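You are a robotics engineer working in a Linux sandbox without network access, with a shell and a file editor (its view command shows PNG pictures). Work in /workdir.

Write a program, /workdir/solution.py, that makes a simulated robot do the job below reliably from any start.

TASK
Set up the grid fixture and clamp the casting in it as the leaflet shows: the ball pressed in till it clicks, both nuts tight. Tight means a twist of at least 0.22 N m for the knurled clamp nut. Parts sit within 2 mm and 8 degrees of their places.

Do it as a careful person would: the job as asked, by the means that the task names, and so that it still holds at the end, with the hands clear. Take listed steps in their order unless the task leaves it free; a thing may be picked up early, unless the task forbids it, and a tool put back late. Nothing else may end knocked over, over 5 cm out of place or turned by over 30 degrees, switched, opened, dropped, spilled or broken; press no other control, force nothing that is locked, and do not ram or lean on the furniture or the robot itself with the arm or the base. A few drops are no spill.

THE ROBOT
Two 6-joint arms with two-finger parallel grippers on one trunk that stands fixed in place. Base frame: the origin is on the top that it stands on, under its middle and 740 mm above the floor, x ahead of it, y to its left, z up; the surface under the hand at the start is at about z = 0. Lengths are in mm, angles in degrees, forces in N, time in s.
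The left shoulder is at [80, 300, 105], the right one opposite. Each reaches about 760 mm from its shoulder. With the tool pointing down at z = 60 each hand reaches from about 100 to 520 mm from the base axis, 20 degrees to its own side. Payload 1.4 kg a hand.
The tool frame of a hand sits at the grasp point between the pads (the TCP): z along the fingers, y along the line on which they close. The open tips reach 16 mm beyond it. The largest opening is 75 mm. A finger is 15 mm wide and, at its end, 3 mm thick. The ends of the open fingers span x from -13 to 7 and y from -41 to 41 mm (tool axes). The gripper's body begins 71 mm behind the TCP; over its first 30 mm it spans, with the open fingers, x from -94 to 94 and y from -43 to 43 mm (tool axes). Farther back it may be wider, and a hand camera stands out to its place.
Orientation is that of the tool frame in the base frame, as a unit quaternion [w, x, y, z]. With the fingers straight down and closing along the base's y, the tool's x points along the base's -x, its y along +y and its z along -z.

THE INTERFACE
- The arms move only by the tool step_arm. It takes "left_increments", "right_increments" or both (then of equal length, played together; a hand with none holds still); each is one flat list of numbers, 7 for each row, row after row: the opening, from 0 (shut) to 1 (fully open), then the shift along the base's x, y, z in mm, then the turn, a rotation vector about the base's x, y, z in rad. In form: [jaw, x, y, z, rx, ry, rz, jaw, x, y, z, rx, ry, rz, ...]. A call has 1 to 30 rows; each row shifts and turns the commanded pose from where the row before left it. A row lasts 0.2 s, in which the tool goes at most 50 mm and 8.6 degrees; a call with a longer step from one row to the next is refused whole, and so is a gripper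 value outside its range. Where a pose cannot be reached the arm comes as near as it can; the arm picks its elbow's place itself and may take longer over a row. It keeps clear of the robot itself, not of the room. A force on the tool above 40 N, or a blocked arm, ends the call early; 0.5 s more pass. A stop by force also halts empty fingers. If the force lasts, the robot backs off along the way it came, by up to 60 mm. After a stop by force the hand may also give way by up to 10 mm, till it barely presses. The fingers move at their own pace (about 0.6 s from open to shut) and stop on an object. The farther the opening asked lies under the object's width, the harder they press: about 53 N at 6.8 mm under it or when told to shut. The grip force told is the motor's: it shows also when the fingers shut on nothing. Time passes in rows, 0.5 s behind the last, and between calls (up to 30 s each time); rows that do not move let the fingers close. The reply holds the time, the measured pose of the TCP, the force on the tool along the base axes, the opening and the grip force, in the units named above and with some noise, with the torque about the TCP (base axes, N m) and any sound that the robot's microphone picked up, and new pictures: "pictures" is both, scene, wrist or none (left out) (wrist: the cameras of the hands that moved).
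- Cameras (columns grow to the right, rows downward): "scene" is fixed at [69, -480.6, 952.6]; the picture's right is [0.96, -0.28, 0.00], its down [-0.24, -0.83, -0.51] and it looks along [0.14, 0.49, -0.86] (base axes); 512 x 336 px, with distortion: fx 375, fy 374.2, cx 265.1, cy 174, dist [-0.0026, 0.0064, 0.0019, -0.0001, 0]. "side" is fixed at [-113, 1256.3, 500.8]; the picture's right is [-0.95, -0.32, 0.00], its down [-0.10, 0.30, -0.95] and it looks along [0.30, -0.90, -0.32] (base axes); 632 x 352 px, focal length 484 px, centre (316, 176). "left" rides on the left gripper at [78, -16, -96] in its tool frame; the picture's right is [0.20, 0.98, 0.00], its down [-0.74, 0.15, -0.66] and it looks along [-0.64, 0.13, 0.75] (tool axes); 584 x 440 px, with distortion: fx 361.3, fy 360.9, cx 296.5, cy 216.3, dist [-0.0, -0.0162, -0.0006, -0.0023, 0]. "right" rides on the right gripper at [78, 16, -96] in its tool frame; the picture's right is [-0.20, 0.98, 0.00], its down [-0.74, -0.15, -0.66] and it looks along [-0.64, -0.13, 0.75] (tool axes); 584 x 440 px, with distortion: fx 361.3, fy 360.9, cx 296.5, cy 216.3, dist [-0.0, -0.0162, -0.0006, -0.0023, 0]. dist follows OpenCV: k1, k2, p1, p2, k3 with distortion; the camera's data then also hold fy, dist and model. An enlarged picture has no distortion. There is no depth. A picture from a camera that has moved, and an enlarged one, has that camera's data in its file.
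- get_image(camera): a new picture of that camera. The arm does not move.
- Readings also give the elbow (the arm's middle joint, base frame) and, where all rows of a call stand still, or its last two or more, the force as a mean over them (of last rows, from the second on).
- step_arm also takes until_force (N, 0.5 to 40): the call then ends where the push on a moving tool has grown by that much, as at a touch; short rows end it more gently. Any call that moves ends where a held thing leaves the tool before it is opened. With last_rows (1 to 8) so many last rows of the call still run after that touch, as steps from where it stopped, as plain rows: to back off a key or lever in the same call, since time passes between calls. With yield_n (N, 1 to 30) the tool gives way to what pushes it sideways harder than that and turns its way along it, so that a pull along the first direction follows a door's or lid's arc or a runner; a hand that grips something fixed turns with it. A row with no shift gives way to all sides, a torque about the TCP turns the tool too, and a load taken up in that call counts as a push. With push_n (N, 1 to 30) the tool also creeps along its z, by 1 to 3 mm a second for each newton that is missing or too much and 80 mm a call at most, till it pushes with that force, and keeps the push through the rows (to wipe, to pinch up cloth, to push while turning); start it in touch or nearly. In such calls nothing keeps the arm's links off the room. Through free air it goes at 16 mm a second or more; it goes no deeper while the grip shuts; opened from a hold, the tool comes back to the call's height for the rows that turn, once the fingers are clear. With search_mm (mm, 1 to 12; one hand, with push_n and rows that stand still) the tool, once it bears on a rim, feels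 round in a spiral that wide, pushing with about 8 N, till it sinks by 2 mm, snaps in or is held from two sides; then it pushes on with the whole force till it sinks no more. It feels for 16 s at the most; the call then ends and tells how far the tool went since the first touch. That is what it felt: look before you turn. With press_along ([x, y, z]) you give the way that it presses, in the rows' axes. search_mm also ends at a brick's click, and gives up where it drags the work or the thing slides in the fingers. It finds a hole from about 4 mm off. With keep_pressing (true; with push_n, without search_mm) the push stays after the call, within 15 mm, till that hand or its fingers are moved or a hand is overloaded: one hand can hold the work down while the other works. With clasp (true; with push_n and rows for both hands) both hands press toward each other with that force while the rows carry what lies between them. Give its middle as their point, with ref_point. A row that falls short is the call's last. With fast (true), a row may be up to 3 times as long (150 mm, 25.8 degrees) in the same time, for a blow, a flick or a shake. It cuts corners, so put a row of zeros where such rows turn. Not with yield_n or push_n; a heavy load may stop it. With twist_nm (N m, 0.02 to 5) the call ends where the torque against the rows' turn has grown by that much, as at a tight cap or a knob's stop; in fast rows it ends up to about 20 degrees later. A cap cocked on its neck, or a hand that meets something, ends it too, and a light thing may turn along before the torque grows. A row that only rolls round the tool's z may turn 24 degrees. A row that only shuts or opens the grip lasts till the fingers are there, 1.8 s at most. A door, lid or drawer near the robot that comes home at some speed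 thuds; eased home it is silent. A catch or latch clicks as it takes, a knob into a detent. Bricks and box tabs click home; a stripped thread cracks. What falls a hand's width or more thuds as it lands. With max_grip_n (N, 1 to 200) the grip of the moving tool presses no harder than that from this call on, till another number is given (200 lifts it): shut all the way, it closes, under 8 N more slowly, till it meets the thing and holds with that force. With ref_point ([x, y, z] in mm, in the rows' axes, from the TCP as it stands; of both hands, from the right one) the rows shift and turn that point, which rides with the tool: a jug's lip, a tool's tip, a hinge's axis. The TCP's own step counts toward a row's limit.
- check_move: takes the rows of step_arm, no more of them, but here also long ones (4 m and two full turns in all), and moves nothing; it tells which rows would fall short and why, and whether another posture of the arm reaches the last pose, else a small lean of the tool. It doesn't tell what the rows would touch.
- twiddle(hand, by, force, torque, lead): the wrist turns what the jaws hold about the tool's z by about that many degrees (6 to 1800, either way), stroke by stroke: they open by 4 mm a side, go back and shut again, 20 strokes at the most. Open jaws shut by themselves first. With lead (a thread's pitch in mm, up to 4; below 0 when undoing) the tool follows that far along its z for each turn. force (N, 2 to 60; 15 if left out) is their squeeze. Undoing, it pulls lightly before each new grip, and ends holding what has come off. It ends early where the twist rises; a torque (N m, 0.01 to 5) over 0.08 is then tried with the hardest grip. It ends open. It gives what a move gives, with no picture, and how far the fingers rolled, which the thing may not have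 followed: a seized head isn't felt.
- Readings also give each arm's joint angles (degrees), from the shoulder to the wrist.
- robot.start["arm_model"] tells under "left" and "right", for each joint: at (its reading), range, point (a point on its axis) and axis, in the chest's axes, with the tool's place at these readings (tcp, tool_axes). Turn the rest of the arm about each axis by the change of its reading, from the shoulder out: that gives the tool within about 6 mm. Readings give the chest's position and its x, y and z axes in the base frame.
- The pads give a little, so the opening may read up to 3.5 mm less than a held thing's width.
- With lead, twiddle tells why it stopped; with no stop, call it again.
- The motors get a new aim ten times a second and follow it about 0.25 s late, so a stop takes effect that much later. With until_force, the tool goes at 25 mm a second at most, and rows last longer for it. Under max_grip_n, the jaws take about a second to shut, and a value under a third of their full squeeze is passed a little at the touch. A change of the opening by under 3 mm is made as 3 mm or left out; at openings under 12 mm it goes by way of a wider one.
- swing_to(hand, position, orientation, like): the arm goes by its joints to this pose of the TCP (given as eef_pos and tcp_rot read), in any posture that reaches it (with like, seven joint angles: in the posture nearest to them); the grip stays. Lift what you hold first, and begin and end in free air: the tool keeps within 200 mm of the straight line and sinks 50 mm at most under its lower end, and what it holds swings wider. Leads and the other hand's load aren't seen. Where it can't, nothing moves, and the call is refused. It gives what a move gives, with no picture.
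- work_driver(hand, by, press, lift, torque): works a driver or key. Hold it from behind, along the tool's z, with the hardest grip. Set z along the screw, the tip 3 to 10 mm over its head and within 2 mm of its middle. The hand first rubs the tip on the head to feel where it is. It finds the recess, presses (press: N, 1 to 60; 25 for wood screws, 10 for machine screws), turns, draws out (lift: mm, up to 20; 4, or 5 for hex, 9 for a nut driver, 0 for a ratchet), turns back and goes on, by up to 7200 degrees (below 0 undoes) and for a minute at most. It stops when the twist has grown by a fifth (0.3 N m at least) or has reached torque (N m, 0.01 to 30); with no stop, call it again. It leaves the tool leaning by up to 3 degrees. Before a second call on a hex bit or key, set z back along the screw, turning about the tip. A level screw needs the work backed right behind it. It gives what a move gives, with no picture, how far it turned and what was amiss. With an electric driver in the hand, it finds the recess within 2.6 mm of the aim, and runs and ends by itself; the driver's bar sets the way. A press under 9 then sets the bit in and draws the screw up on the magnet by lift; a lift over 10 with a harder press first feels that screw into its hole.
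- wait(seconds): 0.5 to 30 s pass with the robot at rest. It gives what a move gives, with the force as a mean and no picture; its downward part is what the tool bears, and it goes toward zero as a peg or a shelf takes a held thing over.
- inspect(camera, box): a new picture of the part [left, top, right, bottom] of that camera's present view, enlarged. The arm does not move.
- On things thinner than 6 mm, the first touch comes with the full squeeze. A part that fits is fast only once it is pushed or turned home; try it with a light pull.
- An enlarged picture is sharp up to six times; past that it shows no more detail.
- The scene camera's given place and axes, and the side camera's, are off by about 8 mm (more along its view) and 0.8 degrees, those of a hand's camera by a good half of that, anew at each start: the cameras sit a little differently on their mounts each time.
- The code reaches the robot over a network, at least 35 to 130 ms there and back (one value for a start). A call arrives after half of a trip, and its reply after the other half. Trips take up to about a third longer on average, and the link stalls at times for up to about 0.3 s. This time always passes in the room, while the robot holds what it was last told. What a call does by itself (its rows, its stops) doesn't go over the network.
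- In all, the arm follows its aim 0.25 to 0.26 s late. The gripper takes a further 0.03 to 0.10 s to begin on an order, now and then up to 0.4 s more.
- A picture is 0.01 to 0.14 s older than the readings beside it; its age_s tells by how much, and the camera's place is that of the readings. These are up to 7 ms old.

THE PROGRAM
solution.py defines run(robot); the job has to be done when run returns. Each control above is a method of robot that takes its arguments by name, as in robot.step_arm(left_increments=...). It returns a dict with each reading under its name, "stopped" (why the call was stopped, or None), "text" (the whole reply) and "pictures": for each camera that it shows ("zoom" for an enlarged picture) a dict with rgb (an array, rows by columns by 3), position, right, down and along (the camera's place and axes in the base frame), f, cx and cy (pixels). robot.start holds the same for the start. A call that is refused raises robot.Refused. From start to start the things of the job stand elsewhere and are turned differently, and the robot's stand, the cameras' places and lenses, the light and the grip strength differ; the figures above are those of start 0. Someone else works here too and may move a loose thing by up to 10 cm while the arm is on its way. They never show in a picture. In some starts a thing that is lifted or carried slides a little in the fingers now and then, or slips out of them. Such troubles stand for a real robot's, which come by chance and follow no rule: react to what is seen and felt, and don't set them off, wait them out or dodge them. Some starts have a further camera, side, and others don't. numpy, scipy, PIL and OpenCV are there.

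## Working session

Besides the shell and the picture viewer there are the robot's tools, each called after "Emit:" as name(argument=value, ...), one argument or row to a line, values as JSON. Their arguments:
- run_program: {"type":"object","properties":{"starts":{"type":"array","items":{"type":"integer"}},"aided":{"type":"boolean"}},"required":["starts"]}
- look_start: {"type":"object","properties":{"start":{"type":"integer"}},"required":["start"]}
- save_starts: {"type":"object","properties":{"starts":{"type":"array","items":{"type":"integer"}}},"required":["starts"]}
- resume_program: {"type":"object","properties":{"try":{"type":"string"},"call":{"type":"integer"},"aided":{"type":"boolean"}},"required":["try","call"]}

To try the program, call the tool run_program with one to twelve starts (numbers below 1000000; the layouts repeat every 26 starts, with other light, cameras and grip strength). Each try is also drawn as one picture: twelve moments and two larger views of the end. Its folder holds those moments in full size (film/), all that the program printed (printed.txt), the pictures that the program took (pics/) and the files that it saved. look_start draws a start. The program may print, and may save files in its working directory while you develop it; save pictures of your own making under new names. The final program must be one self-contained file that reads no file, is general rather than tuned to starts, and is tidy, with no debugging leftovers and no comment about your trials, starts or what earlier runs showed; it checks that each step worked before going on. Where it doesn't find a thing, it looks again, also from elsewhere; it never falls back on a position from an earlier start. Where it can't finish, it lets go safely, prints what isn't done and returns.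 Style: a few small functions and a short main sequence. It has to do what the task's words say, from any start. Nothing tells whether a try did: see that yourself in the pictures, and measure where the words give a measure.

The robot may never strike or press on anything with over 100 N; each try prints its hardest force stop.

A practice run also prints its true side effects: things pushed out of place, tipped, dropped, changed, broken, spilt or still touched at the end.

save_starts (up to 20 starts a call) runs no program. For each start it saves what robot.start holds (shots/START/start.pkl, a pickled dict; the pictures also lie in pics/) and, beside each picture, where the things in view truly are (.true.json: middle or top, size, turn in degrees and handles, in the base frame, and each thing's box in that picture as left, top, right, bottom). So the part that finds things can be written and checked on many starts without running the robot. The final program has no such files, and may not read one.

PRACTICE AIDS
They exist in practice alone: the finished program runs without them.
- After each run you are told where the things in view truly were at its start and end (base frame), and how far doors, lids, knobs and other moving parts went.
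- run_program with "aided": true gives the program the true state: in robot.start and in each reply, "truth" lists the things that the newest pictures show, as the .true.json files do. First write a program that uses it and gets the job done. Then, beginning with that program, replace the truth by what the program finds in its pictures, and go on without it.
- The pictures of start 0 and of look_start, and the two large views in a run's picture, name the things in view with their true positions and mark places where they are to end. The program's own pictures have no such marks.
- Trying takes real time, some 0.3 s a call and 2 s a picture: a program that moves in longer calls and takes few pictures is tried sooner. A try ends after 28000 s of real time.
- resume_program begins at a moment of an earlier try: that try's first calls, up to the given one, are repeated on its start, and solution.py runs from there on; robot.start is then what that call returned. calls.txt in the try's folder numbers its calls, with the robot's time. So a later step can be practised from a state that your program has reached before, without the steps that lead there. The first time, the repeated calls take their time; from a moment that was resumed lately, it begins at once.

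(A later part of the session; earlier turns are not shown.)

Emit:
run_program(
  starts=[1,5,7,8,11,12,13,14,16,17],
)

```text
start 1: the program ran to its end; ended at 213 s after 99 calls; force stops 0; side effects: none; picture: runs/017_start1/film.png
truly, at the start (base frame, mm): yellow rest pad middle [471.0, 132.0, 14.0], turned -147.0 degrees; yellow rest pad middle [447.0, 271.0, 11.0], turned -112.0 degrees; yellow rest pad middle [232.0, 205.0, 14.0], turned 47.0 degrees; blue locating pin middle [328.0, 427.0, 21.0], turned -89.0 degrees; blue locating pin middle [215.0, 325.0, 21.0], turned 108.0 degrees; red heel post middle [236.0, 137.0, 22.0], turned -90.0 degrees; red heel post middle [422.0, 225.0, 22.0], turned 171.0 degrees; bearing cover casting middle [419.0, -295.0, 13.0], turned 133.0 degrees; black strap clamp middle [146.0, -206.0, 6.0], turned -61.0 degrees; black strap clamp middle [184.0, 53.0, 6.0], turned 42.0 degrees; green tooling ball middle [331.0, 143.0, 9.0], turned -156.0 degrees; knurled clamp nut middle [162.0, -281.0, 10.0], turned -103.0 degrees; knurled clamp nut middle [336.0, -461.0, 10.0], turned -135.0 degrees; locator block middle [330.0, 260.0, 9.0], turned -90.0 degrees; fixture leaflet middle [604.0, 80.0, 133.0], turned -91.0 degrees
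truly, at the end (base frame, mm): yellow rest pad middle [471.0, 132.0, 14.0], turned -147.0 degrees; yellow rest pad middle [447.0, 271.0, 11.0], turned -112.0 degrees; yellow rest pad middle [232.0, 205.0, 14.0], turned 47.0 degrees; blue locating pin middle [328.0, 427.0, 21.0], turned -89.0 degrees; blue locating pin middle [215.0, 325.0, 21.0], turned 108.0 degrees; red heel post middle [236.0, 137.0, 22.0], turned -90.0 degrees; red heel post middle [422.0, 225.0, 22.0], turned 171.0 degrees; bearing cover casting middle [419.0, -295.0, 13.0], turned 133.0 degrees; black strap clamp middle [146.0, -206.0, 6.0], turned -61.0 degrees; black strap clamp middle [184.0, 53.0, 6.0], turned 42.0 degrees; green tooling ball middle [331.0, 143.0, 9.0], turned -156.0 degrees; knurled clamp nut middle [162.0, -281.0, 10.0], turned -103.0 degrees; knurled clamp nut middle [336.0, -461.0, 10.0], turned -135.0 degrees; locator block middle [330.0, 260.0, 9.0], turned -90.0 degrees
calls 99 real 249 cpu 10

start 5: the program ran to its end; ended at 216 s after 105 calls; force stops 0; side effects: none; picture: runs/017_start5/film.png
truly, at the start (base frame, mm): yellow rest pad middle [463.0, 328.0, 14.0], turned -111.0 degrees; yellow rest pad middle [260.0, 368.0, 14.0], turned -136.0 degrees; yellow rest pad middle [231.0, 169.0, 14.0], turned -97.0 degrees; blue locating pin middle [290.0, 153.0, 21.0], turned 146.0 degrees; blue locating pin middle [209.0, 86.0, 21.0], turned -6.0 degrees; red heel post middle [441.0, 182.0, 22.0], turned -159.0 degrees; red heel post middle [298.0, 423.0, 22.0], turned 173.0 degrees; bearing cover casting middle [453.0, -356.0, 13.0], turned -67.0 degrees; black strap clamp middle [244.0, -339.0, 6.0], turned 38.0 degrees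; black strap clamp middle [136.0, -33.0, 6.0], turned -51.0 degrees; green tooling ball middle [507.0, 26.0, 9.0], turned 65.0 degrees; knurled clamp nut middle [99.0, -129.0, 10.0], turned 128.0 degrees; knurled clamp nut middle [179.0, -421.0, 10.0], turned 36.0 degrees; locator block middle [349.0, 284.0, 9.0], turned -95.0 degrees; fixture leaflet middle [656.0, -37.0, 133.0], turned -93.0 degrees
truly, at the end (base frame, mm): yellow rest pad middle [463.0, 328.0, 14.0], turned -111.0 degrees; yellow rest pad middle [260.0, 368.0, 14.0], turned -136.0 degrees; yellow rest pad middle [231.0, 169.0, 14.0], turned -97.0 degrees; blue locating pin middle [290.0, 153.0, 21.0], turned 146.0 degrees; blue locating pin middle [209.0, 86.0, 21.0], turned -6.0 degrees; red heel post middle [441.0, 182.0, 22.0], turned -159.0 degrees; red heel post middle [298.0, 423.0, 22.0], turned 173.0 degrees; bearing cover casting middle [453.0, -356.0, 13.0], turned -67.0 degrees; black strap clamp middle [244.0, -339.0, 6.0], turned 38.0 degrees; black strap clamp middle [136.0, -33.0, 6.0], turned -51.0 degrees; green tooling ball middle [507.0, 26.0, 9.0], turned 65.0 degrees; knurled clamp nut middle [99.0, -129.0, 10.0], turned 128.0 degrees; knurled clamp nut middle [179.0, -421.0, 10.0], turned 36.0 degrees; locator block middle [349.0, 284.0, 9.0], turned -95.0 degrees
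calls 105 real 270 cpu 13

start 7: the program ran to its end; ended at 168 s after 87 calls; force stops 0; side effects: none; picture: runs/017_start7/film.png
truly, at the start (base frame, mm): yellow rest pad middle [469.0, 143.0, 14.0], turned 71.0 degrees; yellow rest pad middle [409.0, 134.0, 14.0], turned 24.0 degrees; yellow rest pad middle [319.0, 118.0, 14.0], turned -35.0 degrees; blue locating pin middle [495.0, -87.0, 21.0], turned 31.0 degrees; blue locating pin middle [141.0, 263.0, 21.0], turned 179.0 degrees; red heel post middle [300.0, 469.0, 22.0], turned -80.0 degrees; red heel post middle [236.0, 208.0, 22.0], turned 109.0 degrees; bearing cover casting middle [413.0, -330.0, 13.0], turned -46.0 degrees; black strap clamp middle [427.0, -213.0, 6.0], turned -164.0 degrees; black strap clamp middle [277.0, -392.0, 6.0], turned 148.0 degrees; green tooling ball middle [173.0, 71.0, 9.0], turned 159.0 degrees; knurled clamp nut middle [158.0, -285.0, 10.0], turned -110.0 degrees; knurled clamp nut middle [206.0, -130.0, 10.0], turned -50.0 degrees; locator block middle [330.0, 260.0, 9.0], turned -90.0 degrees; fixture leaflet middle [626.0, -63.0, 133.0], turned -88.0 degrees
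truly, at the end (base frame, mm): yellow rest pad middle [469.0, 143.0, 14.0], turned 71.0 degrees; yellow rest pad middle [409.0, 134.0, 14.0], turned 24.0 degrees; yellow rest pad middle [319.0, 118.0, 14.0], turned -35.0 degrees; blue locating pin middle [495.0, -87.0, 21.0], turned 31.0 degrees; blue locating pin middle [141.0, 263.0, 21.0], turned 179.0 degrees; red heel post middle [300.0, 469.0, 22.0], turned -80.0 degrees; red heel post middle [236.0, 208.0, 22.0], turned 109.0 degrees; bearing cover casting middle [413.0, -330.0, 13.0], turned -46.0 degrees; black strap clamp middle [427.0, -213.0, 6.0], turned -164.0 degrees; black strap clamp middle [277.0, -392.0, 6.0], turned 148.0 degrees; green tooling ball middle [173.0, 71.0, 9.0], turned 159.0 degrees; knurled clamp nut middle [158.0, -285.0, 10.0], turned -110.0 degrees; knurled clamp nut middle [206.0, -130.0, 10.0], turned -50.0 degrees; locator block middle [330.0, 260.0, 9.0], turned -90.0 degrees
calls 87 real 206 cpu 11

start 8: the program ran to its end; ended at 176 s after 87 calls; force stops 0; side effects: none; picture: runs/017_start8/film.png
truly, at the start (base frame, mm): yellow rest pad middle [398.0, 94.0, 14.0], turned -166.0 degrees; yellow rest pad middle [264.0, 100.0, 14.0], turned 110.0 degrees; yellow rest pad middle [248.0, -133.0, 14.0], turned 88.0 degrees; blue locating pin middle [41.0, -98.0, 21.0], turned -10.0 degrees; blue locating pin middle [383.0, 177.0, 21.0], turned 78.0 degrees; red heel post middle [227.0, 250.0, 22.0], turned -120.0 degrees; red heel post middle [302.0, 123.0, 22.0], turned -133.0 degrees; bearing cover casting middle [509.0, -496.0, 13.0], turned 164.0 degrees; black strap clamp middle [602.0, -342.0, 6.0], turned 87.0 degrees; black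 strap clamp middle [398.0, -346.0, 6.0], turned -1.0 degrees; green tooling ball middle [520.0, -37.0, 9.0], turned -68.0 degrees; knurled clamp nut middle [300.0, -285.0, 10.0], turned 61.0 degrees; knurled clamp nut middle [568.0, -112.0, 10.0], turned -40.0 degrees; locator block middle [191.0, 64.0, 9.0], turned -45.0 degrees; fixture leaflet middle [694.0, -7.0, 133.0], turned -49.0 degrees
truly, at the end (base frame, mm): yellow rest pad middle [398.0, 94.0, 14.0], turned -166.0 degrees; yellow rest pad middle [264.0, 100.0, 14.0], turned 110.0 degrees; yellow rest pad middle [248.0, -133.0, 14.0], turned 88.0 degrees; blue locating pin middle [41.0, -98.0, 21.0], turned -10.0 degrees; blue locating pin middle [383.0, 177.0, 21.0], turned 78.0 degrees; red heel post middle [227.0, 250.0, 22.0], turned -120.0 degrees; red heel post middle [302.0, 123.0, 22.0], turned -133.0 degrees; bearing cover casting middle [509.0, -496.0, 13.0], turned 164.0 degrees; black strap clamp middle [602.0, -342.0, 6.0], turned 87.0 degrees; black strap clamp middle [398.0, -346.0, 6.0], turned -1.0 degrees; green tooling ball middle [520.0, -37.0, 9.0], turned -68.0 degrees; knurled clamp nut middle [300.0, -285.0, 10.0], turned 61.0 degrees; knurled clamp nut middle [568.0, -112.0, 10.0], turned -40.0 degrees
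calls 87 real 218 cpu 11

start 11: the program ran to its end; ended at 176 s after 88 calls; force stops 0; side effects: none; picture: runs/017_start11/film.png
truly, at the start (base frame, mm): yellow rest pad middle [493.0, 54.0, 14.0], turned -49.0 degrees; yellow rest pad middle [244.0, 76.0, 14.0], turned 173.0 degrees; yellow rest pad middle [216.0, -123.0, 14.0], turned 137.0 degrees; blue locating pin middle [426.0, 231.0, 21.0], turned -156.0 degrees; blue locating pin middle [191.0, 37.0, 21.0], turned -135.0 degrees; red heel post middle [116.0, 147.0, 22.0], turned 31.0 degrees; red heel post middle [457.0, 123.0, 22.0], turned 140.0 degrees; bearing cover casting middle [415.0, -347.0, 13.0], turned 71.0 degrees; black strap clamp middle [294.0, -361.0, 6.0], turned -67.0 degrees; black strap clamp middle [251.0, -474.0, 6.0], turned 125.0 degrees; green tooling ball middle [134.0, 14.0, 9.0], turned 66.0 degrees; knurled clamp nut middle [341.0, -500.0, 10.0], turned 70.0 degrees; knurled clamp nut middle [503.0, -469.0, 10.0], turned 117.0 degrees; locator block middle [330.0, 210.0, 9.0], turned -90.0 degrees; fixture leaflet middle [656.0, -40.0, 133.0], turned -82.0 degrees
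truly, at the end (base frame, mm): yellow rest pad middle [493.0, 54.0, 14.0], turned -49.0 degrees; yellow rest pad middle [244.0, 76.0, 14.0], turned 173.0 degrees; yellow rest pad middle [216.0, -123.0, 14.0], turned 137.0 degrees; blue locating pin middle [426.0, 231.0, 21.0], turned -156.0 degrees; blue locating pin middle [191.0, 37.0, 21.0], turned -135.0 degrees; red heel post middle [116.0, 147.0, 22.0], turned 31.0 degrees; red heel post middle [457.0, 123.0, 22.0], turned 140.0 degrees; bearing cover casting middle [415.0, -347.0, 13.0], turned 71.0 degrees; black strap clamp middle [294.0, -361.0, 6.0], turned -67.0 degrees; black strap clamp middle [251.0, -474.0, 6.0], turned 125.0 degrees; green tooling ball middle [134.0, 14.0, 9.0], turned 66.0 degrees; knurled clamp nut middle [341.0, -500.0, 10.0], turned 70.0 degrees; knurled clamp nut middle [503.0, -469.0, 10.0], turned 117.0 degrees; locator block middle [330.0, 210.0, 9.0], turned -90.0 degrees; planet gear middle [365.0, 852.0, 12.0], turned -90.0 degrees
calls 88 real 211 cpu 6

start 12: the program ran to its end; ended at 194 s after 92 calls; force stops 0; side effects: none; picture: runs/017_start12/film.png
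truly, at the start (base frame, mm): yellow rest pad middle [428.0, 147.0, 14.0], turned 31.0 degrees; yellow rest pad middle [177.0, -89.0, 14.0], turned 174.0 degrees; yellow rest pad middle [209.0, 49.0, 14.0], turned 28.0 degrees; blue locating pin middle [211.0, -188.0, 21.0], turned -17.0 degrees; blue locating pin middle [468.0, 18.0, 21.0], turned -49.0 degrees; red heel post middle [204.0, -147.0, 22.0], turned 52.0 degrees; red heel post middle [437.0, 247.0, 22.0], turned 9.0 degrees; bearing cover casting middle [420.0, -398.0, 13.0], turned 150.0 degrees; black strap clamp middle [257.0, -445.0, 6.0], turned -169.0 degrees; black strap clamp middle [381.0, -574.0, 6.0], turned 8.0 degrees; green tooling ball middle [330.0, 30.0, 9.0], turned 175.0 degrees; knurled clamp nut middle [112.0, -492.0, 10.0], turned 115.0 degrees; knurled clamp nut middle [278.0, -339.0, 10.0], turned 108.0 degrees; locator block middle [330.0, 160.0, 9.0], turned -90.0 degrees; fixture leaflet middle [636.0, -79.0, 133.0], turned -102.0 degrees
truly, at the end (base frame, mm): yellow rest pad middle [428.0, 147.0, 14.0], turned 31.0 degrees; yellow rest pad middle [177.0, -89.0, 14.0], turned 174.0 degrees; yellow rest pad middle [209.0, 49.0, 14.0], turned 28.0 degrees; blue locating pin middle [211.0, -188.0, 21.0], turned -17.0 degrees; blue locating pin middle [468.0, 18.0, 21.0], turned -49.0 degrees; red heel post middle [204.0, -147.0, 22.0], turned 52.0 degrees; red heel post middle [437.0, 247.0, 22.0], turned 9.0 degrees; bearing cover casting middle [420.0, -398.0, 13.0], turned 150.0 degrees; black strap clamp middle [257.0, -445.0, 6.0], turned -169.0 degrees; black strap clamp middle [381.0, -574.0, 6.0], turned 8.0 degrees; green tooling ball middle [330.0, 30.0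, 9.0], turned 175.0 degrees; knurled clamp nut middle [112.0, -492.0, 10.0], turned 115.0 degrees; knurled clamp nut middle [278.0, -339.0, 10.0], turned 108.0 degrees
calls 92 real 223 cpu 7

start 13: the program ran to its end; ended at 182 s after 92 calls; force stops 0; side effects: none; picture: runs/017_start13/film.png
truly, at the start (base frame, mm): yellow rest pad middle [212.0, 583.0, 14.0], turned 131.0 degrees; yellow rest pad middle [169.0, 219.0, 14.0], turned -115.0 degrees; yellow rest pad middle [479.0, 468.0, 14.0], turned 125.0 degrees; blue locating pin middle [567.0, 512.0, 21.0], turned 6.0 degrees; blue locating pin middle [236.0, 411.0, 21.0], turned 99.0 degrees; red heel post middle [501.0, 268.0, 22.0], turned 54.0 degrees; red heel post middle [441.0, 225.0, 22.0], turned 70.0 degrees; bearing cover casting middle [152.0, 101.0, 13.0], turned 150.0 degrees; black strap clamp middle [497.0, 151.0, 6.0], turned 49.0 degrees; black strap clamp middle [178.0, -48.0, 6.0], turned 31.0 degrees; green tooling ball middle [467.0, 386.0, 9.0], turned -83.0 degrees; knurled clamp nut middle [290.0, -185.0, 10.0], turned -63.0 degrees; knurled clamp nut middle [430.0, -115.0, 10.0], turned 136.0 degrees; locator block middle [330.0, 460.0, 9.0], turned -90.0 degrees
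truly, at the end (base frame, mm): yellow rest pad middle [212.0, 583.0, 14.0], turned 131.0 degrees; yellow rest pad middle [169.0, 219.0, 14.0], turned -115.0 degrees; yellow rest pad middle [479.0, 468.0, 14.0], turned 125.0 degrees; blue locating pin middle [567.0, 512.0, 21.0], turned 6.0 degrees; blue locating pin middle [236.0, 411.0, 21.0], turned 99.0 degrees; red heel post middle [501.0, 268.0, 22.0], turned 54.0 degrees; red heel post middle [441.0, 225.0, 22.0], turned 70.0 degrees; bearing cover casting middle [152.0, 101.0, 13.0], turned 150.0 degrees; black strap clamp middle [497.0, 151.0, 6.0], turned 49.0 degrees; black strap clamp middle [178.0, -48.0, 6.0], turned 31.0 degrees; green tooling ball middle [467.0, 386.0, 9.0], turned -83.0 degrees; knurled clamp nut middle [290.0, -185.0, 10.0], turned -63.0 degrees; knurled clamp nut middle [430.0, -115.0, 10.0], turned 136.0 degrees
calls 92 real 210 cpu 6

start 14: the program ran to its end; ended at 154 s after 80 calls; force stops 0; side effects: none; picture: runs/017_start14/film.png
truly, at the start (base frame, mm): yellow rest pad middle [114.0, 178.0, 14.0], turned -3.0 degrees; yellow rest pad middle [228.0, 164.0, 14.0], turned -126.0 degrees; yellow rest pad middle [296.0, -190.0, 14.0], turned 13.0 degrees; blue locating pin middle [105.0, -58.0, 21.0], turned -29.0 degrees; blue locating pin middle [116.0, -9.0, 21.0], turned -77.0 degrees; red heel post middle [293.0, 95.0, 22.0], turned -179.0 degrees; red heel post middle [236.0, -188.0, 22.0], turned -96.0 degrees; bearing cover casting middle [330.0, -314.0, 13.0], turned 0.0 degrees; black strap clamp middle [450.0, -411.0, 6.0], turned 14.0 degrees; black strap clamp middle [379.0, -522.0, 6.0], turned 108.0 degrees; green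 tooling ball middle [477.0, -21.0, 9.0], turned -46.0 degrees; knurled clamp nut middle [629.0, -523.0, 10.0], turned 131.0 degrees; knurled clamp nut middle [575.0, -391.0, 10.0], turned 105.0 degrees; locator block middle [191.0, 64.0, 9.0], turned -45.0 degrees; fixture leaflet middle [604.0, 74.0, 133.0], turned -48.0 degrees
truly, at the end (base frame, mm): yellow rest pad middle [114.0, 178.0, 14.0], turned -3.0 degrees; yellow rest pad middle [228.0, 164.0, 14.0], turned -126.0 degrees; yellow rest pad middle [296.0, -190.0, 14.0], turned 13.0 degrees; blue locating pin middle [105.0, -58.0, 21.0], turned -29.0 degrees; blue locating pin middle [116.0, -9.0, 21.0], turned -77.0 degrees; red heel post middle [293.0, 95.0, 22.0], turned -179.0 degrees; red heel post middle [236.0, -188.0, 22.0], turned -96.0 degrees; bearing cover casting middle [330.0, -314.0, 13.0], turned 0.0 degrees; black strap clamp middle [450.0, -411.0, 6.0], turned 14.0 degrees; black strap clamp middle [379.0, -522.0, 6.0], turned 108.0 degrees; green tooling ball middle [477.0, -21.0, 9.0], turned -46.0 degrees; knurled clamp nut middle [629.0, -523.0, 10.0], turned 131.0 degrees; knurled clamp nut middle [575.0, -391.0, 10.0], turned 105.0 degrees
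calls 80 real 191 cpu 6

start 16: the program ran to its end; ended at 154 s after 79 calls; force stops 0; side effects: none; picture: runs/017_start16/film.png
truly, at the start (base frame, mm): yellow rest pad middle [246.0, -192.0, 14.0], turned -107.0 degrees; yellow rest pad middle [399.0, 40.0, 14.0], turned -18.0 degrees; yellow rest pad middle [398.0, -314.0, 14.0], turned -118.0 degrees; blue locating pin middle [331.0, 89.0, 21.0], turned -88.0 degrees; blue locating pin middle [71.0, -84.0, 21.0], turned 74.0 degrees; red heel post middle [418.0, 86.0, 22.0], turned -118.0 degrees; red heel post middle [262.0, 168.0, 22.0], turned -133.0 degrees; bearing cover casting middle [608.0, -284.0, 13.0], turned -53.0 degrees; black strap clamp middle [397.0, -432.0, 6.0], turned -136.0 degrees; black strap clamp middle [640.0, -480.0, 6.0], turned -57.0 degrees; green tooling ball middle [545.0, -60.0, 9.0], turned 156.0 degrees; knurled clamp nut middle [481.0, -319.0, 10.0], turned -44.0 degrees; knurled clamp nut middle [531.0, -448.0, 10.0], turned -152.0 degrees; locator block middle [191.0, 64.0, 9.0], turned -45.0 degrees; fixture leaflet middle [675.0, 17.0, 133.0], turned -47.0 degrees
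truly, at the end (base frame, mm): yellow rest pad middle [246.0, -192.0, 14.0], turned -107.0 degrees; yellow rest pad middle [399.0, 40.0, 14.0], turned -18.0 degrees; yellow rest pad middle [398.0, -314.0, 14.0], turned -118.0 degrees; blue locating pin middle [331.0, 89.0, 21.0], turned -88.0 degrees; blue locating pin middle [71.0, -84.0, 21.0], turned 74.0 degrees; red heel post middle [418.0, 86.0, 22.0], turned -118.0 degrees; red heel post middle [262.0, 168.0, 22.0], turned -133.0 degrees; bearing cover casting middle [608.0, -284.0, 13.0], turned -53.0 degrees; black strap clamp middle [397.0, -432.0, 6.0], turned -136.0 degrees; black strap clamp middle [640.0, -480.0, 6.0], turned -57.0 degrees; green tooling ball middle [545.0, -60.0, 9.0], turned 156.0 degrees; knurled clamp nut middle [481.0, -319.0, 10.0], turned -44.0 degrees; knurled clamp nut middle [531.0, -448.0, 10.0], turned -152.0 degrees
calls 79 real 182 cpu 6

start 17: the program ran to its end; ended at 205 s after 103 calls; force stops 0; side effects: none; picture: runs/017_start17/film.png
truly, at the start (base frame, mm): yellow rest pad middle [405.0, 152.0, 14.0], turned -11.0 degrees; yellow rest pad middle [157.0, -174.0, 14.0], turned -119.0 degrees; yellow rest pad middle [429.0, -38.0, 14.0], turned -80.0 degrees; blue locating pin middle [213.0, -132.0, 21.0], turned 180.0 degrees; blue locating pin middle [543.0, 15.0, 21.0], turned 9.0 degrees; red heel post middle [504.0, -31.0, 22.0], turned 1.0 degrees; red heel post middle [138.0, -33.0, 22.0], turned 17.0 degrees; bearing cover casting middle [442.0, -525.0, 13.0], turned 106.0 degrees; black strap clamp middle [153.0, -596.0, 6.0], turned -9.0 degrees; black strap clamp middle [431.0, -665.0, 6.0], turned -28.0 degrees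; green tooling ball middle [479.0, 35.0, 9.0], turned -131.0 degrees; knurled clamp nut middle [341.0, -457.0, 10.0], turned 99.0 degrees; knurled clamp nut middle [497.0, -251.0, 10.0], turned 168.0 degrees; locator block middle [330.0, 60.0, 9.0], turned -90.0 degrees; fixture leaflet middle [671.0, -348.0, 133.0], turned -91.0 degrees
truly, at the end (base frame, mm): yellow rest pad middle [405.0, 152.0, 14.0], turned -11.0 degrees; yellow rest pad middle [157.0, -174.0, 14.0], turned -119.0 degrees; yellow rest pad middle [429.0, -38.0, 14.0], turned -80.0 degrees; blue locating pin middle [213.0, -132.0, 21.0], turned 180.0 degrees; blue locating pin middle [543.0, 15.0, 21.0], turned 9.0 degrees; red heel post middle [504.0, -31.0, 22.0], turned 1.0 degrees; red heel post middle [138.0, -33.0, 22.0], turned 17.0 degrees; bearing cover casting middle [442.0, -525.0, 13.0], turned 106.0 degrees; black strap clamp middle [153.0, -596.0, 6.0], turned -9.0 degrees; black strap clamp middle [431.0, -665.0, 6.0], turned -28.0 degrees; green tooling ball middle [479.0, 35.0, 9.0], turned -131.0 degrees; knurled clamp nut middle [341.0, -457.0, 10.0], turned 99.0 degrees; knurled clamp nut middle [497.0, -251.0, 10.0], turned 168.0 degrees; washer board middle [275.0, 767.0, 8.0], turned -90.0 degrees
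calls 103 real 245 cpu 9
```

```bash
cd /workdir; for d in runs/017_*; do echo $d $(tail -1 $d/notes.txt); grep '>' $d/notes.txt | cut -c1-300; done
```

```text
runs/017_start1 [99 0] [343.6 -29.93 -1.55] 25
runs/017_start11 [88 0] [345.48 -90.57 -1.58] 24
runs/017_start12 [92 0] [ 353.73 -150.65 -1.61] 24
runs/017_start13 [92 0] [355.76 160.29 -1.59] 24
runs/017_start14 [80 0] [ 412.8 -121.72 -0.76] 22
runs/017_start16 [79 0] [ 422.88 -115.49 -0.74] 21
runs/017_start17 [103 0] [ 340.37 -239.97 -1.57] 29
runs/017_start5 [105 0] [344.22 -40.4 -1.59] 27
runs/017_start7 [87 0] [352.92 -37.7 -1.58] 23
runs/017_start8 [87 0] [ 417.27 -132.75 -0.79] 23
```

```bash
cd /workdir/dev; ls -la . src exp; wc -l src/*; cat src/00_head.py src/10_shapes.py src/20_parts.py
```

```text
.:
total 19416
drwxr-xr-x 5 agent agent     4096 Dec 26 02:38 .
drwxr-xr-x 7 agent agent     4096 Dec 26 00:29 ..
-rw-r--r-- 1 agent agent     1401 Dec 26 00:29 base0.py
-rw-r--r-- 1 agent agent     3560 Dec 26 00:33 base1.py
-rw-r--r-- 1 agent agent      538 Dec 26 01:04 build.py
-rw-r--r-- 1 agent agent      639 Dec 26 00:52 cal0.pkl
-rw-r--r-- 1 agent agent    40310 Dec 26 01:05 cal_all.pkl
drwxr-xr-x 2 agent agent     4096 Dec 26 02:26 exp
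-rw-r--r-- 1 agent agent      771 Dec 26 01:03 fake.py
-rw-r--r-- 1 agent agent     2767 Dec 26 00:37 fit0.py
-rw-r--r-- 1 agent agent      748 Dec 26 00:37 fit1.py
-rw-r--r-- 1 agent agent     2529 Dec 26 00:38 fit2.py
-rw-r--r-- 1 agent agent     1620 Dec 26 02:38 ideal.py
-rw-r--r-- 1 agent agent     1466 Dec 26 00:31 kin0.py
-rw-r--r-- 1 agent agent     2125 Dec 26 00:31 kin1.py
-rw-r--r-- 1 agent agent     1436 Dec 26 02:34 lib.py
-rw-r--r-- 1 agent agent 15527538 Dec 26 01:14 m10.pkl
-rw-r--r-- 1 agent agent      579 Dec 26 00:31 mont.py
-rw-r--r-- 1 agent agent      579 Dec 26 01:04 off.py
-rw-r--r-- 1 agent agent     4478 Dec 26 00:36 pnp0.py
-rw-r--r-- 1 agent agent     2128 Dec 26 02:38 rec.py
drwxr-xr-x 2 agent agent     4096 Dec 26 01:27 src
drwxr-xr-x 2 agent agent     4096 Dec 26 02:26 src_v1
-rw-r--r-- 1 agent agent     1634 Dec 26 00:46 t1.py
-rw-r--r-- 1 agent agent      962 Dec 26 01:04 t10.py
-rw-r--r-- 1 agent agent     1568 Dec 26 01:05 t11.py
-rw-r--r-- 1 agent agent     1036 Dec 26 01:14 t12.py
-rw-r--r-- 1 agent agent     2758 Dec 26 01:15 t13.py
-rw-r--r-- 1 agent agent      285 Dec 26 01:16 t14.py
-rw-r--r-- 1 agent agent     2079 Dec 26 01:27 t15.py
-rw-r--r-- 1 agent agent      439 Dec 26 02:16 t16.py
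-rw-r--r-- 1 agent agent      489 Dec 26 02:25 t17.py
-rw-r--r-- 1 agent agent      252 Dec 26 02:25 t18.py
-rw-r--r-- 1 agent agent      293 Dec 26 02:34 t19.py
-rw-r--r-- 1 agent agent     1012 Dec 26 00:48 t2.py
-rw-r--r-- 1 agent agent     1135 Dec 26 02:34 t20.py
-rw-r--r-- 1 agent agent      638 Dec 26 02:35 t21.py
-rw-r--r-- 1 agent agent     1270 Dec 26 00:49 t3.py
-rw-r--r-- 1 agent agent      537 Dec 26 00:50 t4.py
-rw-r--r-- 1 agent agent     1062 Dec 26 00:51 t5.py
-rw-r--r-- 1 agent agent     1955 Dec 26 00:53 t6.py
-rw-r--r-- 1 agent agent      466 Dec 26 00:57 t7.py
-rw-r--r-- 1 agent agent      256 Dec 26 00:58 t8.py
-rw-r--r-- 1 agent agent      462 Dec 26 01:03 t9.py
-rw-r--r-- 1 agent agent  4136234 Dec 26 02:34 v.png

exp:
total 48
drwxr-xr-x 2 agent agent 4096 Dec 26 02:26 .
drwxr-xr-x 5 agent agent 4096 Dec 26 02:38 ..
-rw-r--r-- 1 agent agent 1414 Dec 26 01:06 e1.py
-rw-r--r-- 1 agent agent 1187 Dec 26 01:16 e2.py
-rw-r--r-- 1 agent agent 2859 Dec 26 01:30 e3.py
-rw-r--r-- 1 agent agent 1473 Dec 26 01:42 e4.py
-rw-r--r-- 1 agent agent 2652 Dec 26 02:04 e5.py
-rw-r--r-- 1 agent agent 1115 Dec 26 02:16 e6.py
-rw-r--r-- 1 agent agent 4302 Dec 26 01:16 pre.py
-rw-r--r-- 1 agent agent  386 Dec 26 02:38 s2.py
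-rw-r--r-- 1 agent agent  926 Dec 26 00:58 survey.py

src:
total 72
drwxr-xr-x 2 agent agent 4096 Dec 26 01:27 .
drwxr-xr-x 5 agent agent 4096 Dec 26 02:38 ..
-rw-r--r-- 1 agent agent 2269 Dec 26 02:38 00_head.py
-rw-r--r-- 1 agent agent 5515 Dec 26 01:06 10_shapes.py
-rw-r--r-- 1 agent agent 5098 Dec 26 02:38 20_parts.py
-rw-r--r-- 1 agent agent 7211 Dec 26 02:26 30_picture.py
-rw-r--r-- 1 agent agent 6859 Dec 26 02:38 40_kin.py
-rw-r--r-- 1 agent agent 3094 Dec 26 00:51 50_plate.py
-rw-r--r-- 1 agent agent 7151 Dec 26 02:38 60_arm.py
-rw-r--r-- 1 agent agent 5859 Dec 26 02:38 70_cell.py
-rw-r--r-- 1 agent agent 4289 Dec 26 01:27 80_plan.py
   80 src/00_head.py
  121 src/10_shapes.py
  103 src/20_parts.py
  145 src/30_picture.py
  146 src/40_kin.py
   56 src/50_plate.py
  145 src/60_arm.py
  115 src/70_cell.py
   83 src/80_plan.py
  994 total
"""Sets up the grid fixture and clamps the casting in it, in the leaflet's order.

The plate's hole grid calibrates both arms. Every part is measured in the hand
camera before it is gripped, again in the fingers, and once more in its place.
Poses are 4 x 4 matrices, lengths mm and angles radians; the table is z = 0.
"""
import itertools
from dataclasses import dataclass, field

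import cv2
import numpy as np
from scipy.spatial.transform import Rotation

DEG = np.pi / 180
X, Y, Z = np.eye(3)
CHANCE = np.random.default_rng(0)


class Trouble(Exception):
    """A step did not work."""


# ---------------------------------------------------------------- geometry

def shift(*offset):
    offset = np.asarray(offset[0] if len(offset) == 1 else offset, float)
    pose = np.tile(np.eye(4), offset.shape[:-1] + (1, 1))
    pose[..., :3, 3] = offset
    return pose


def turn(axis, angle):
    """Rotation about the x (0), y (1) or z (2) axis; takes arrays of angles."""
    pose = np.tile(np.eye(4), np.shape(angle) + (1, 1))
    i, j = (axis + 1) % 3, (axis + 2) % 3
    pose[..., i, i] = pose[..., j, j] = np.cos(angle)
    pose[..., j, i] = np.sin(angle)
    pose[..., i, j] = -np.sin(angle)
    return pose


def motion(twist):
    """Pose from a shift and a rotation vector."""
    pose = shift(twist[:3])
    pose[:3, :3] = Rotation.from_rotvec(twist[3:]).as_matrix()
    return pose


def difference(pose, origin):
    """The shift and rotation vector, in the outer frame, that lead from origin to pose."""
    rotation = Rotation.from_matrix(pose[:3, :3] @ origin[:3, :3].T)
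    return np.r_[pose[:3, 3] - origin[:3, 3], rotation.as_rotvec()]


def nudged(pose, twist):
    """The inverse of difference."""
    return shift(pose[:3, 3]) @ motion(twist) @ shift(-pose[:3, 3]) @ pose


def apply(pose, points):
    return np.asarray(points, float) @ np.swapaxes(pose[..., :3, :3], -1, -2) + (
        pose[..., None, :3, 3] if pose.ndim > 2 else pose[:3, 3])


def unit(vector):
    return vector / (np.linalg.norm(vector, axis=-1, keepdims=True) + 1e-12)


def heading(vector):
    return np.arctan2(vector[1], vector[0])


def wrapped(angle):
    return (angle + np.pi) % (2 * np.pi) - np.pi


inv, norm = np.linalg.inv, np.linalg.norm
DOWN = turn(1, np.pi)


# ---------------------------------------------------------------- shapes

class Solid:
    """A convex body between two polygons, with the paint that the camera sees."""

    def __init__(self, low, high, paint):
        self.rings, self.paint = np.array([low, high], float), paint
        self.points = self.rings.reshape(-1, 3)
        self.centre = self.points.mean(0)
        self.radius = norm(self.points - self.centre, axis=1).max()
        low, high = self.rings
        sides = np.cross(np.roll(low + high, -1, 0) - low - high, high - low)
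        caps = [np.cross(ring[1] - ring[0], ring[2] - ring[1]) for ring in self.rings]
        anchors = np.vstack([low, low[:1], high[:1]])
        normals = unit(np.vstack([sides, *caps]))
        self.normals = normals * np.sign(((anchors - self.centre) * normals).sum(1))[:, None]
        self.offsets = (anchors * self.normals).sum(1)

    def edges(self, eye):
        """The ends of the edges that face the eye, and whether each is on the outline."""
        lit = self.normals @ eye > self.offsets
        sides, (low, high) = lit[:-2], self.rings
        starts = np.vstack([low, high, low])
        ends = np.vstack([np.roll(low, -1, 0), np.roll(high, -1, 0), high])
        outline = np.r_[sides != lit[-2], sides != lit[-1], sides != np.roll(sides, 1)]
        crease = np.r_[sides & lit[-2], sides & lit[-1], np.zeros(len(low), bool)]
        keep = outline | crease
        return starts[keep], ends[keep], outline[keep]

    def hides(self, points, eye, grow=0.0):
        rate = (eye - points) @ self.normals.T + 1e-12
        limit = (self.offsets + grow - points @ self.normals.T) / rate
        enter = np.where(rate < 0, limit, 0).max(1)
        return np.maximum(enter, 0) < np.where(rate > 0, limit, 1).min(1)

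    def moved(self, pose):
        return Solid(*apply(pose, self.rings), self.paint)

    def distance(self, points):
        """At least how far the hull of the points lies outside; they run along the last axis but one."""
        return ((points @ self.normals.T).min(-2) - self.offsets).max(-1)


class Sphere(Solid):
    """A steel ball on the z axis."""

    def __init__(self, radius, z):
        super().__init__(circle(0.8 * radius, z - 0.6 * radius), circle(0.8 * radius, z + 0.6 * radius), "steel")

    def edges(self, eye):
        axes = np.linalg.svd([eye - self.centre])[2]
        ring = self.centre + circle(self.radius, 0) @ axes[::-1]
        return ring, np.roll(ring, -1, 0), np.ones(len(ring), bool)


def gaps_between(solids, poses, obstacles, far=40.0):
    """For each pose of the solids, the least gap to an obstacle, up to far."""
    gaps, backs = np.full(len(poses), far), inv(poses)
    for solid in solids:
        centres, points = apply(poses, [solid.centre]), apply(poses, solid.points)
        for other in obstacles:
            near = other.distance(centres) - solid.radius < gaps
            if near.any():
                gap = np.maximum(other.distance(points[near]), solid.distance(apply(backs[near], other.points)))
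                gaps[near] = np.minimum(gaps[near], gap)
    return gaps


def circle(radius, z, at=(0, 0), count=36):
    angles = np.arange(count) * 2 * np.pi / count
    return np.c_[at[0] + radius * np.cos(angles), at[1] + radius * np.sin(angles), [z] * count]


def rod(radius, low, high, paint="unseen", at=(0, 0), top_radius=None):
    count = 12 if paint == "unseen" else 36
    return Solid(circle(radius, low, at, count), circle(top_radius or radius, high, at, count), paint)


def prism(outline, low, high, paint="unseen"):
    return Solid(*[np.c_[outline, [z] * len(outline)] for z in (low, high)], paint)


def box(half_x, half_y, low, high, at=(0, 0)):
    return prism(np.array([(1, 1), (-1, 1), (-1, -1), (1, -1)]) * (half_x, half_y) + at, low, high)


def spot(radius, z, paint, at=(0, 0), count=24):
    """A round mark, such as a hole, on a face that looks up."""
    return circle(radius, z, at, count), paint


@dataclass
class Shape:
    solids: list
    spots: list = field(default_factory=list)

    def edge_points(self, eye, screens, spacing):
        """Points on the visible edges, their tangents, a point inside for each, and the paint."""
        groups = []
        for solid in self.solids:
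            starts, ends, outline = solid.edges(eye)
            crease = "unseen" if solid.paint in ("unseen", "finger") else "steel"
            groups.append((starts, ends, solid.centre, np.where(outline, solid.paint, crease)))
        for ring, paint in self.spots:
            if eye[2] > ring[0, 2]:
                groups.append((ring, np.roll(ring, -1, 0), ring.mean(0), np.full(len(ring), paint)))
        starts, ends, paints = (np.concatenate([group[i] for group in groups]) for i in (0, 1, 3))
        insides = np.vstack([np.tile(group[2], (len(group[0]), 1)) for group in groups])
        counts = np.ceil(norm(ends - starts, axis=1) / spacing).astype(int)
        index = np.repeat(np.arange(len(counts)), counts)
        share = (np.arange(len(index)) - (np.cumsum(counts) - counts)[index] + 0.5) / counts[index]
        points = starts[index] + share[:, None] * (ends - starts)[index]
        seen = paints[index] != "unseen"
        for solid in self.solids:
            seen[seen] = ~solid.hides(points[seen], eye, -0.1)
        for solid in screens:
            seen[seen] = ~solid.hides(points[seen], eye, 0.7)
        index = index[seen]
        return points[seen], unit(ends - starts)[index], insides[index], paints[index]


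# ---------------------------------------------------------------- the things

PITCH, TOP, SHANK = 30.0, 22.0, 14.0
RINGS = {"yellow": [(-2, 0), (0, -1), (2, 0)], "blue": [(-1, 1), (1, 1)],
         "red": [(-4, 0), (4, 0)], "green": [(3, -2)]}
STUDS, STUD_TOP = [(-3, 0), (3, 0)], 42.0
HOLES = np.array([(i, j) for i in range(-4, 5) for j in range(-2, 3) if (i, j) not in STUDS])
PLATE = Shape([box(140, 80, -TOP, 0), box(160, 12, -TOP, 0)]
              + [rod(4.2, 0, STUD_TOP, at=PITCH * np.array(at)) for at in STUDS],
              [spot(5.1, 0, "dark", at, 16) for at in PITCH * HOLES])
TABLE, BLOCK = box(2000, 2000, -200, 0), box(95, 46, 0, 18)
STANDS = [rod(62, 0, 70), rod(45, 0, 600, at=(-15, 0)),
          rod(55, 0, 170, at=(60, 300)), rod(55, 0, 170, at=(60, -300))]
UPPER_ARM, FOREARM = box(38, 40, -264, 30), box(60, 40, -30, 275, (-30, 0))
WRIST = box(65, 32, -215, -135, (-32, 0))


def tent(half_width):
    """A standing card such as the leaflet; its foot lies along x and it leans towards y."""
    return Solid(box(half_width, 100, 0, 1, (0, 100)).rings[0],
                 box(half_width, 35, 270, 271, (0, 165)).rings[0], "unseen")


@dataclass(eq=False)
class Kind:
    """A sort of part. Its frame's z is up and its origin lies on the face that it is seated on."""
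    name: str
    paint: str
    shape: Shape
    hull: list
    rests: list        # the poses in which it can lie on the bench
    places: list       # its poses on the plate
    width: float       # between the fingers
    grip: tuple        # the point between the fingertips
    entry: float       # how far above its place it first meets something
    round: bool = True


def peg(name, paint, radius, height, head):
    """A part with a steel shank for a ringed hole, a painted body and a steel head."""
    top = max(solid.points[:, 2].max() for solid in head) + 3 * (paint == "green")
    solids = [rod(4, -SHANK, 1 - SHANK, "steel", top_radius=5), rod(5, 1 - SHANK, 0, "steel"),
              rod(radius, 0, height, paint), *head]
    rests = [shift(0, 0, SHANK), shift(0, 0, radius) @ turn(1, np.pi / 2)]
    if paint == "yellow":
        rests.append(shift(0, 0, top) @ DOWN)
    return Kind(name, paint, Shape(solids), [rod(5, -SHANK, 0), rod(radius, 0, top)], rests,
                [shift(PITCH * i, PITCH * j, 0) for i, j in RINGS[paint]], 2 * radius, (0, 0, 7), SHANK)


def mirrored(half):
    return half + [(x, -y) for x, y in half[::-1]]


FLANGE = [(y, x) for x, y in mirrored([(-41, 18), (-13, 71), (13, 71), (41, 38)])]
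BAR = mirrored([(-41, 12), (22, 12), (34, 6)])
PAD = peg("rest pad", "yellow", 11, 11.2, [rod(8.3, 11.2, 13.7, "steel")])
PIN = peg("locating pin", "blue", 9, 13, [rod(4, 13, 24.5, "steel"), rod(4, 24.5, 27, "steel", top_radius=1.5)])
POST = peg("heel post", "red", 9, 21, [rod(4, 21, 27, "steel"), rod(4, 27, 29, "steel", top_radius=2.7)])
BALL = peg("tooling ball", "green", 9, 12.2, [rod(3.6, 12.2, 19, "steel"), Sphere(8, 26)])
CASTING = Kind("casting", "dark",
               Shape([prism(FLANGE, 0, 8, "dark"), rod(22, 8, 26, "dark")],
                     [spot(15, 26, "dark"), spot(21.8, 26, "bright", count=36)]
                     + [spot(radius, 8, paint, (x, 30)) for x in (-30, 30)
                        for radius, paint in ((4.4, "dark"), (8.2, "bright"))]),
               [prism(FLANGE, 0, 8), rod(22, 8, 26)], [np.eye(4)], [shift(0, 0, 14)], 44, (0, 0, 16), 13, False)
STRAP = Kind("strap clamp", "dark", Shape([prism(BAR, 0, 12, "dark")], [spot(4.6, 12, "dark", (x, 0)) for x in (-30, 0)]),
             [prism(BAR, 0, 12)], [np.eye(4)], [shift(-90, 0, 21), shift(90, 0, 21) @ turn(2, np.pi)],
             24, (-10, 0, 7), STUD_TOP - 21, False)
NUT = Kind("clamp nut", "brass", Shape([rod(9.9, 0, 8.5, "brass"), rod(15.8, 8.5, 19.3, "brass")], [spot(4.3, 20, "dark")]),
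           [rod(16, 0, 20)], [np.eye(4)], [shift(-90, 0, 40), shift(90, 0, 40)], 32, (0, 0, 14), STUD_TOP - 40)
KINDS = [PAD, PIN, POST, BALL, CASTING, STRAP, NUT]


@dataclass(eq=False)
class Part:
    kind: Kind
    pose: np.ndarray
    support: float = 0.0
    seated: bool = False


def fingers(width):
    """The two fingers in the tool frame."""
    solids = []
    for side in (1, -1):
        rings = [[(x, side * (width / 2 + y), z) for x, y in
                  ((front, inner), (front, outer), (back, outer), (back, inner))]
                 for z, back, front, inner, outer in
                 ((16, -6, 6.5, 0, 3), (-9, -28, 7, 0.7, 7.5), (-40, -55, 7.5, 1.7, 18),
                  (-49, -75, 7.5, 2, 21), (-53, -95, 7.5, 2, 22))]
        solids += [Solid(low, high, "unseen" if low[0][2] < 0 else "finger")
                   for low, high in zip(rings, rings[1:])]
    return solids


def hand(side, width):
    """The fingers, the gripper's body, its motor and the camera on its stalk."""
    return fingers(width) + [box(51, max(42, width / 2 + 22), -86, -53, (-44, 0)),
                             rod(30, -200, -86, at=(-44, 0)), box(55, 10, -127, -100, (30, -10 * side)),
                             rod(16, -121, -91, at=(87, -18 * side))]
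```

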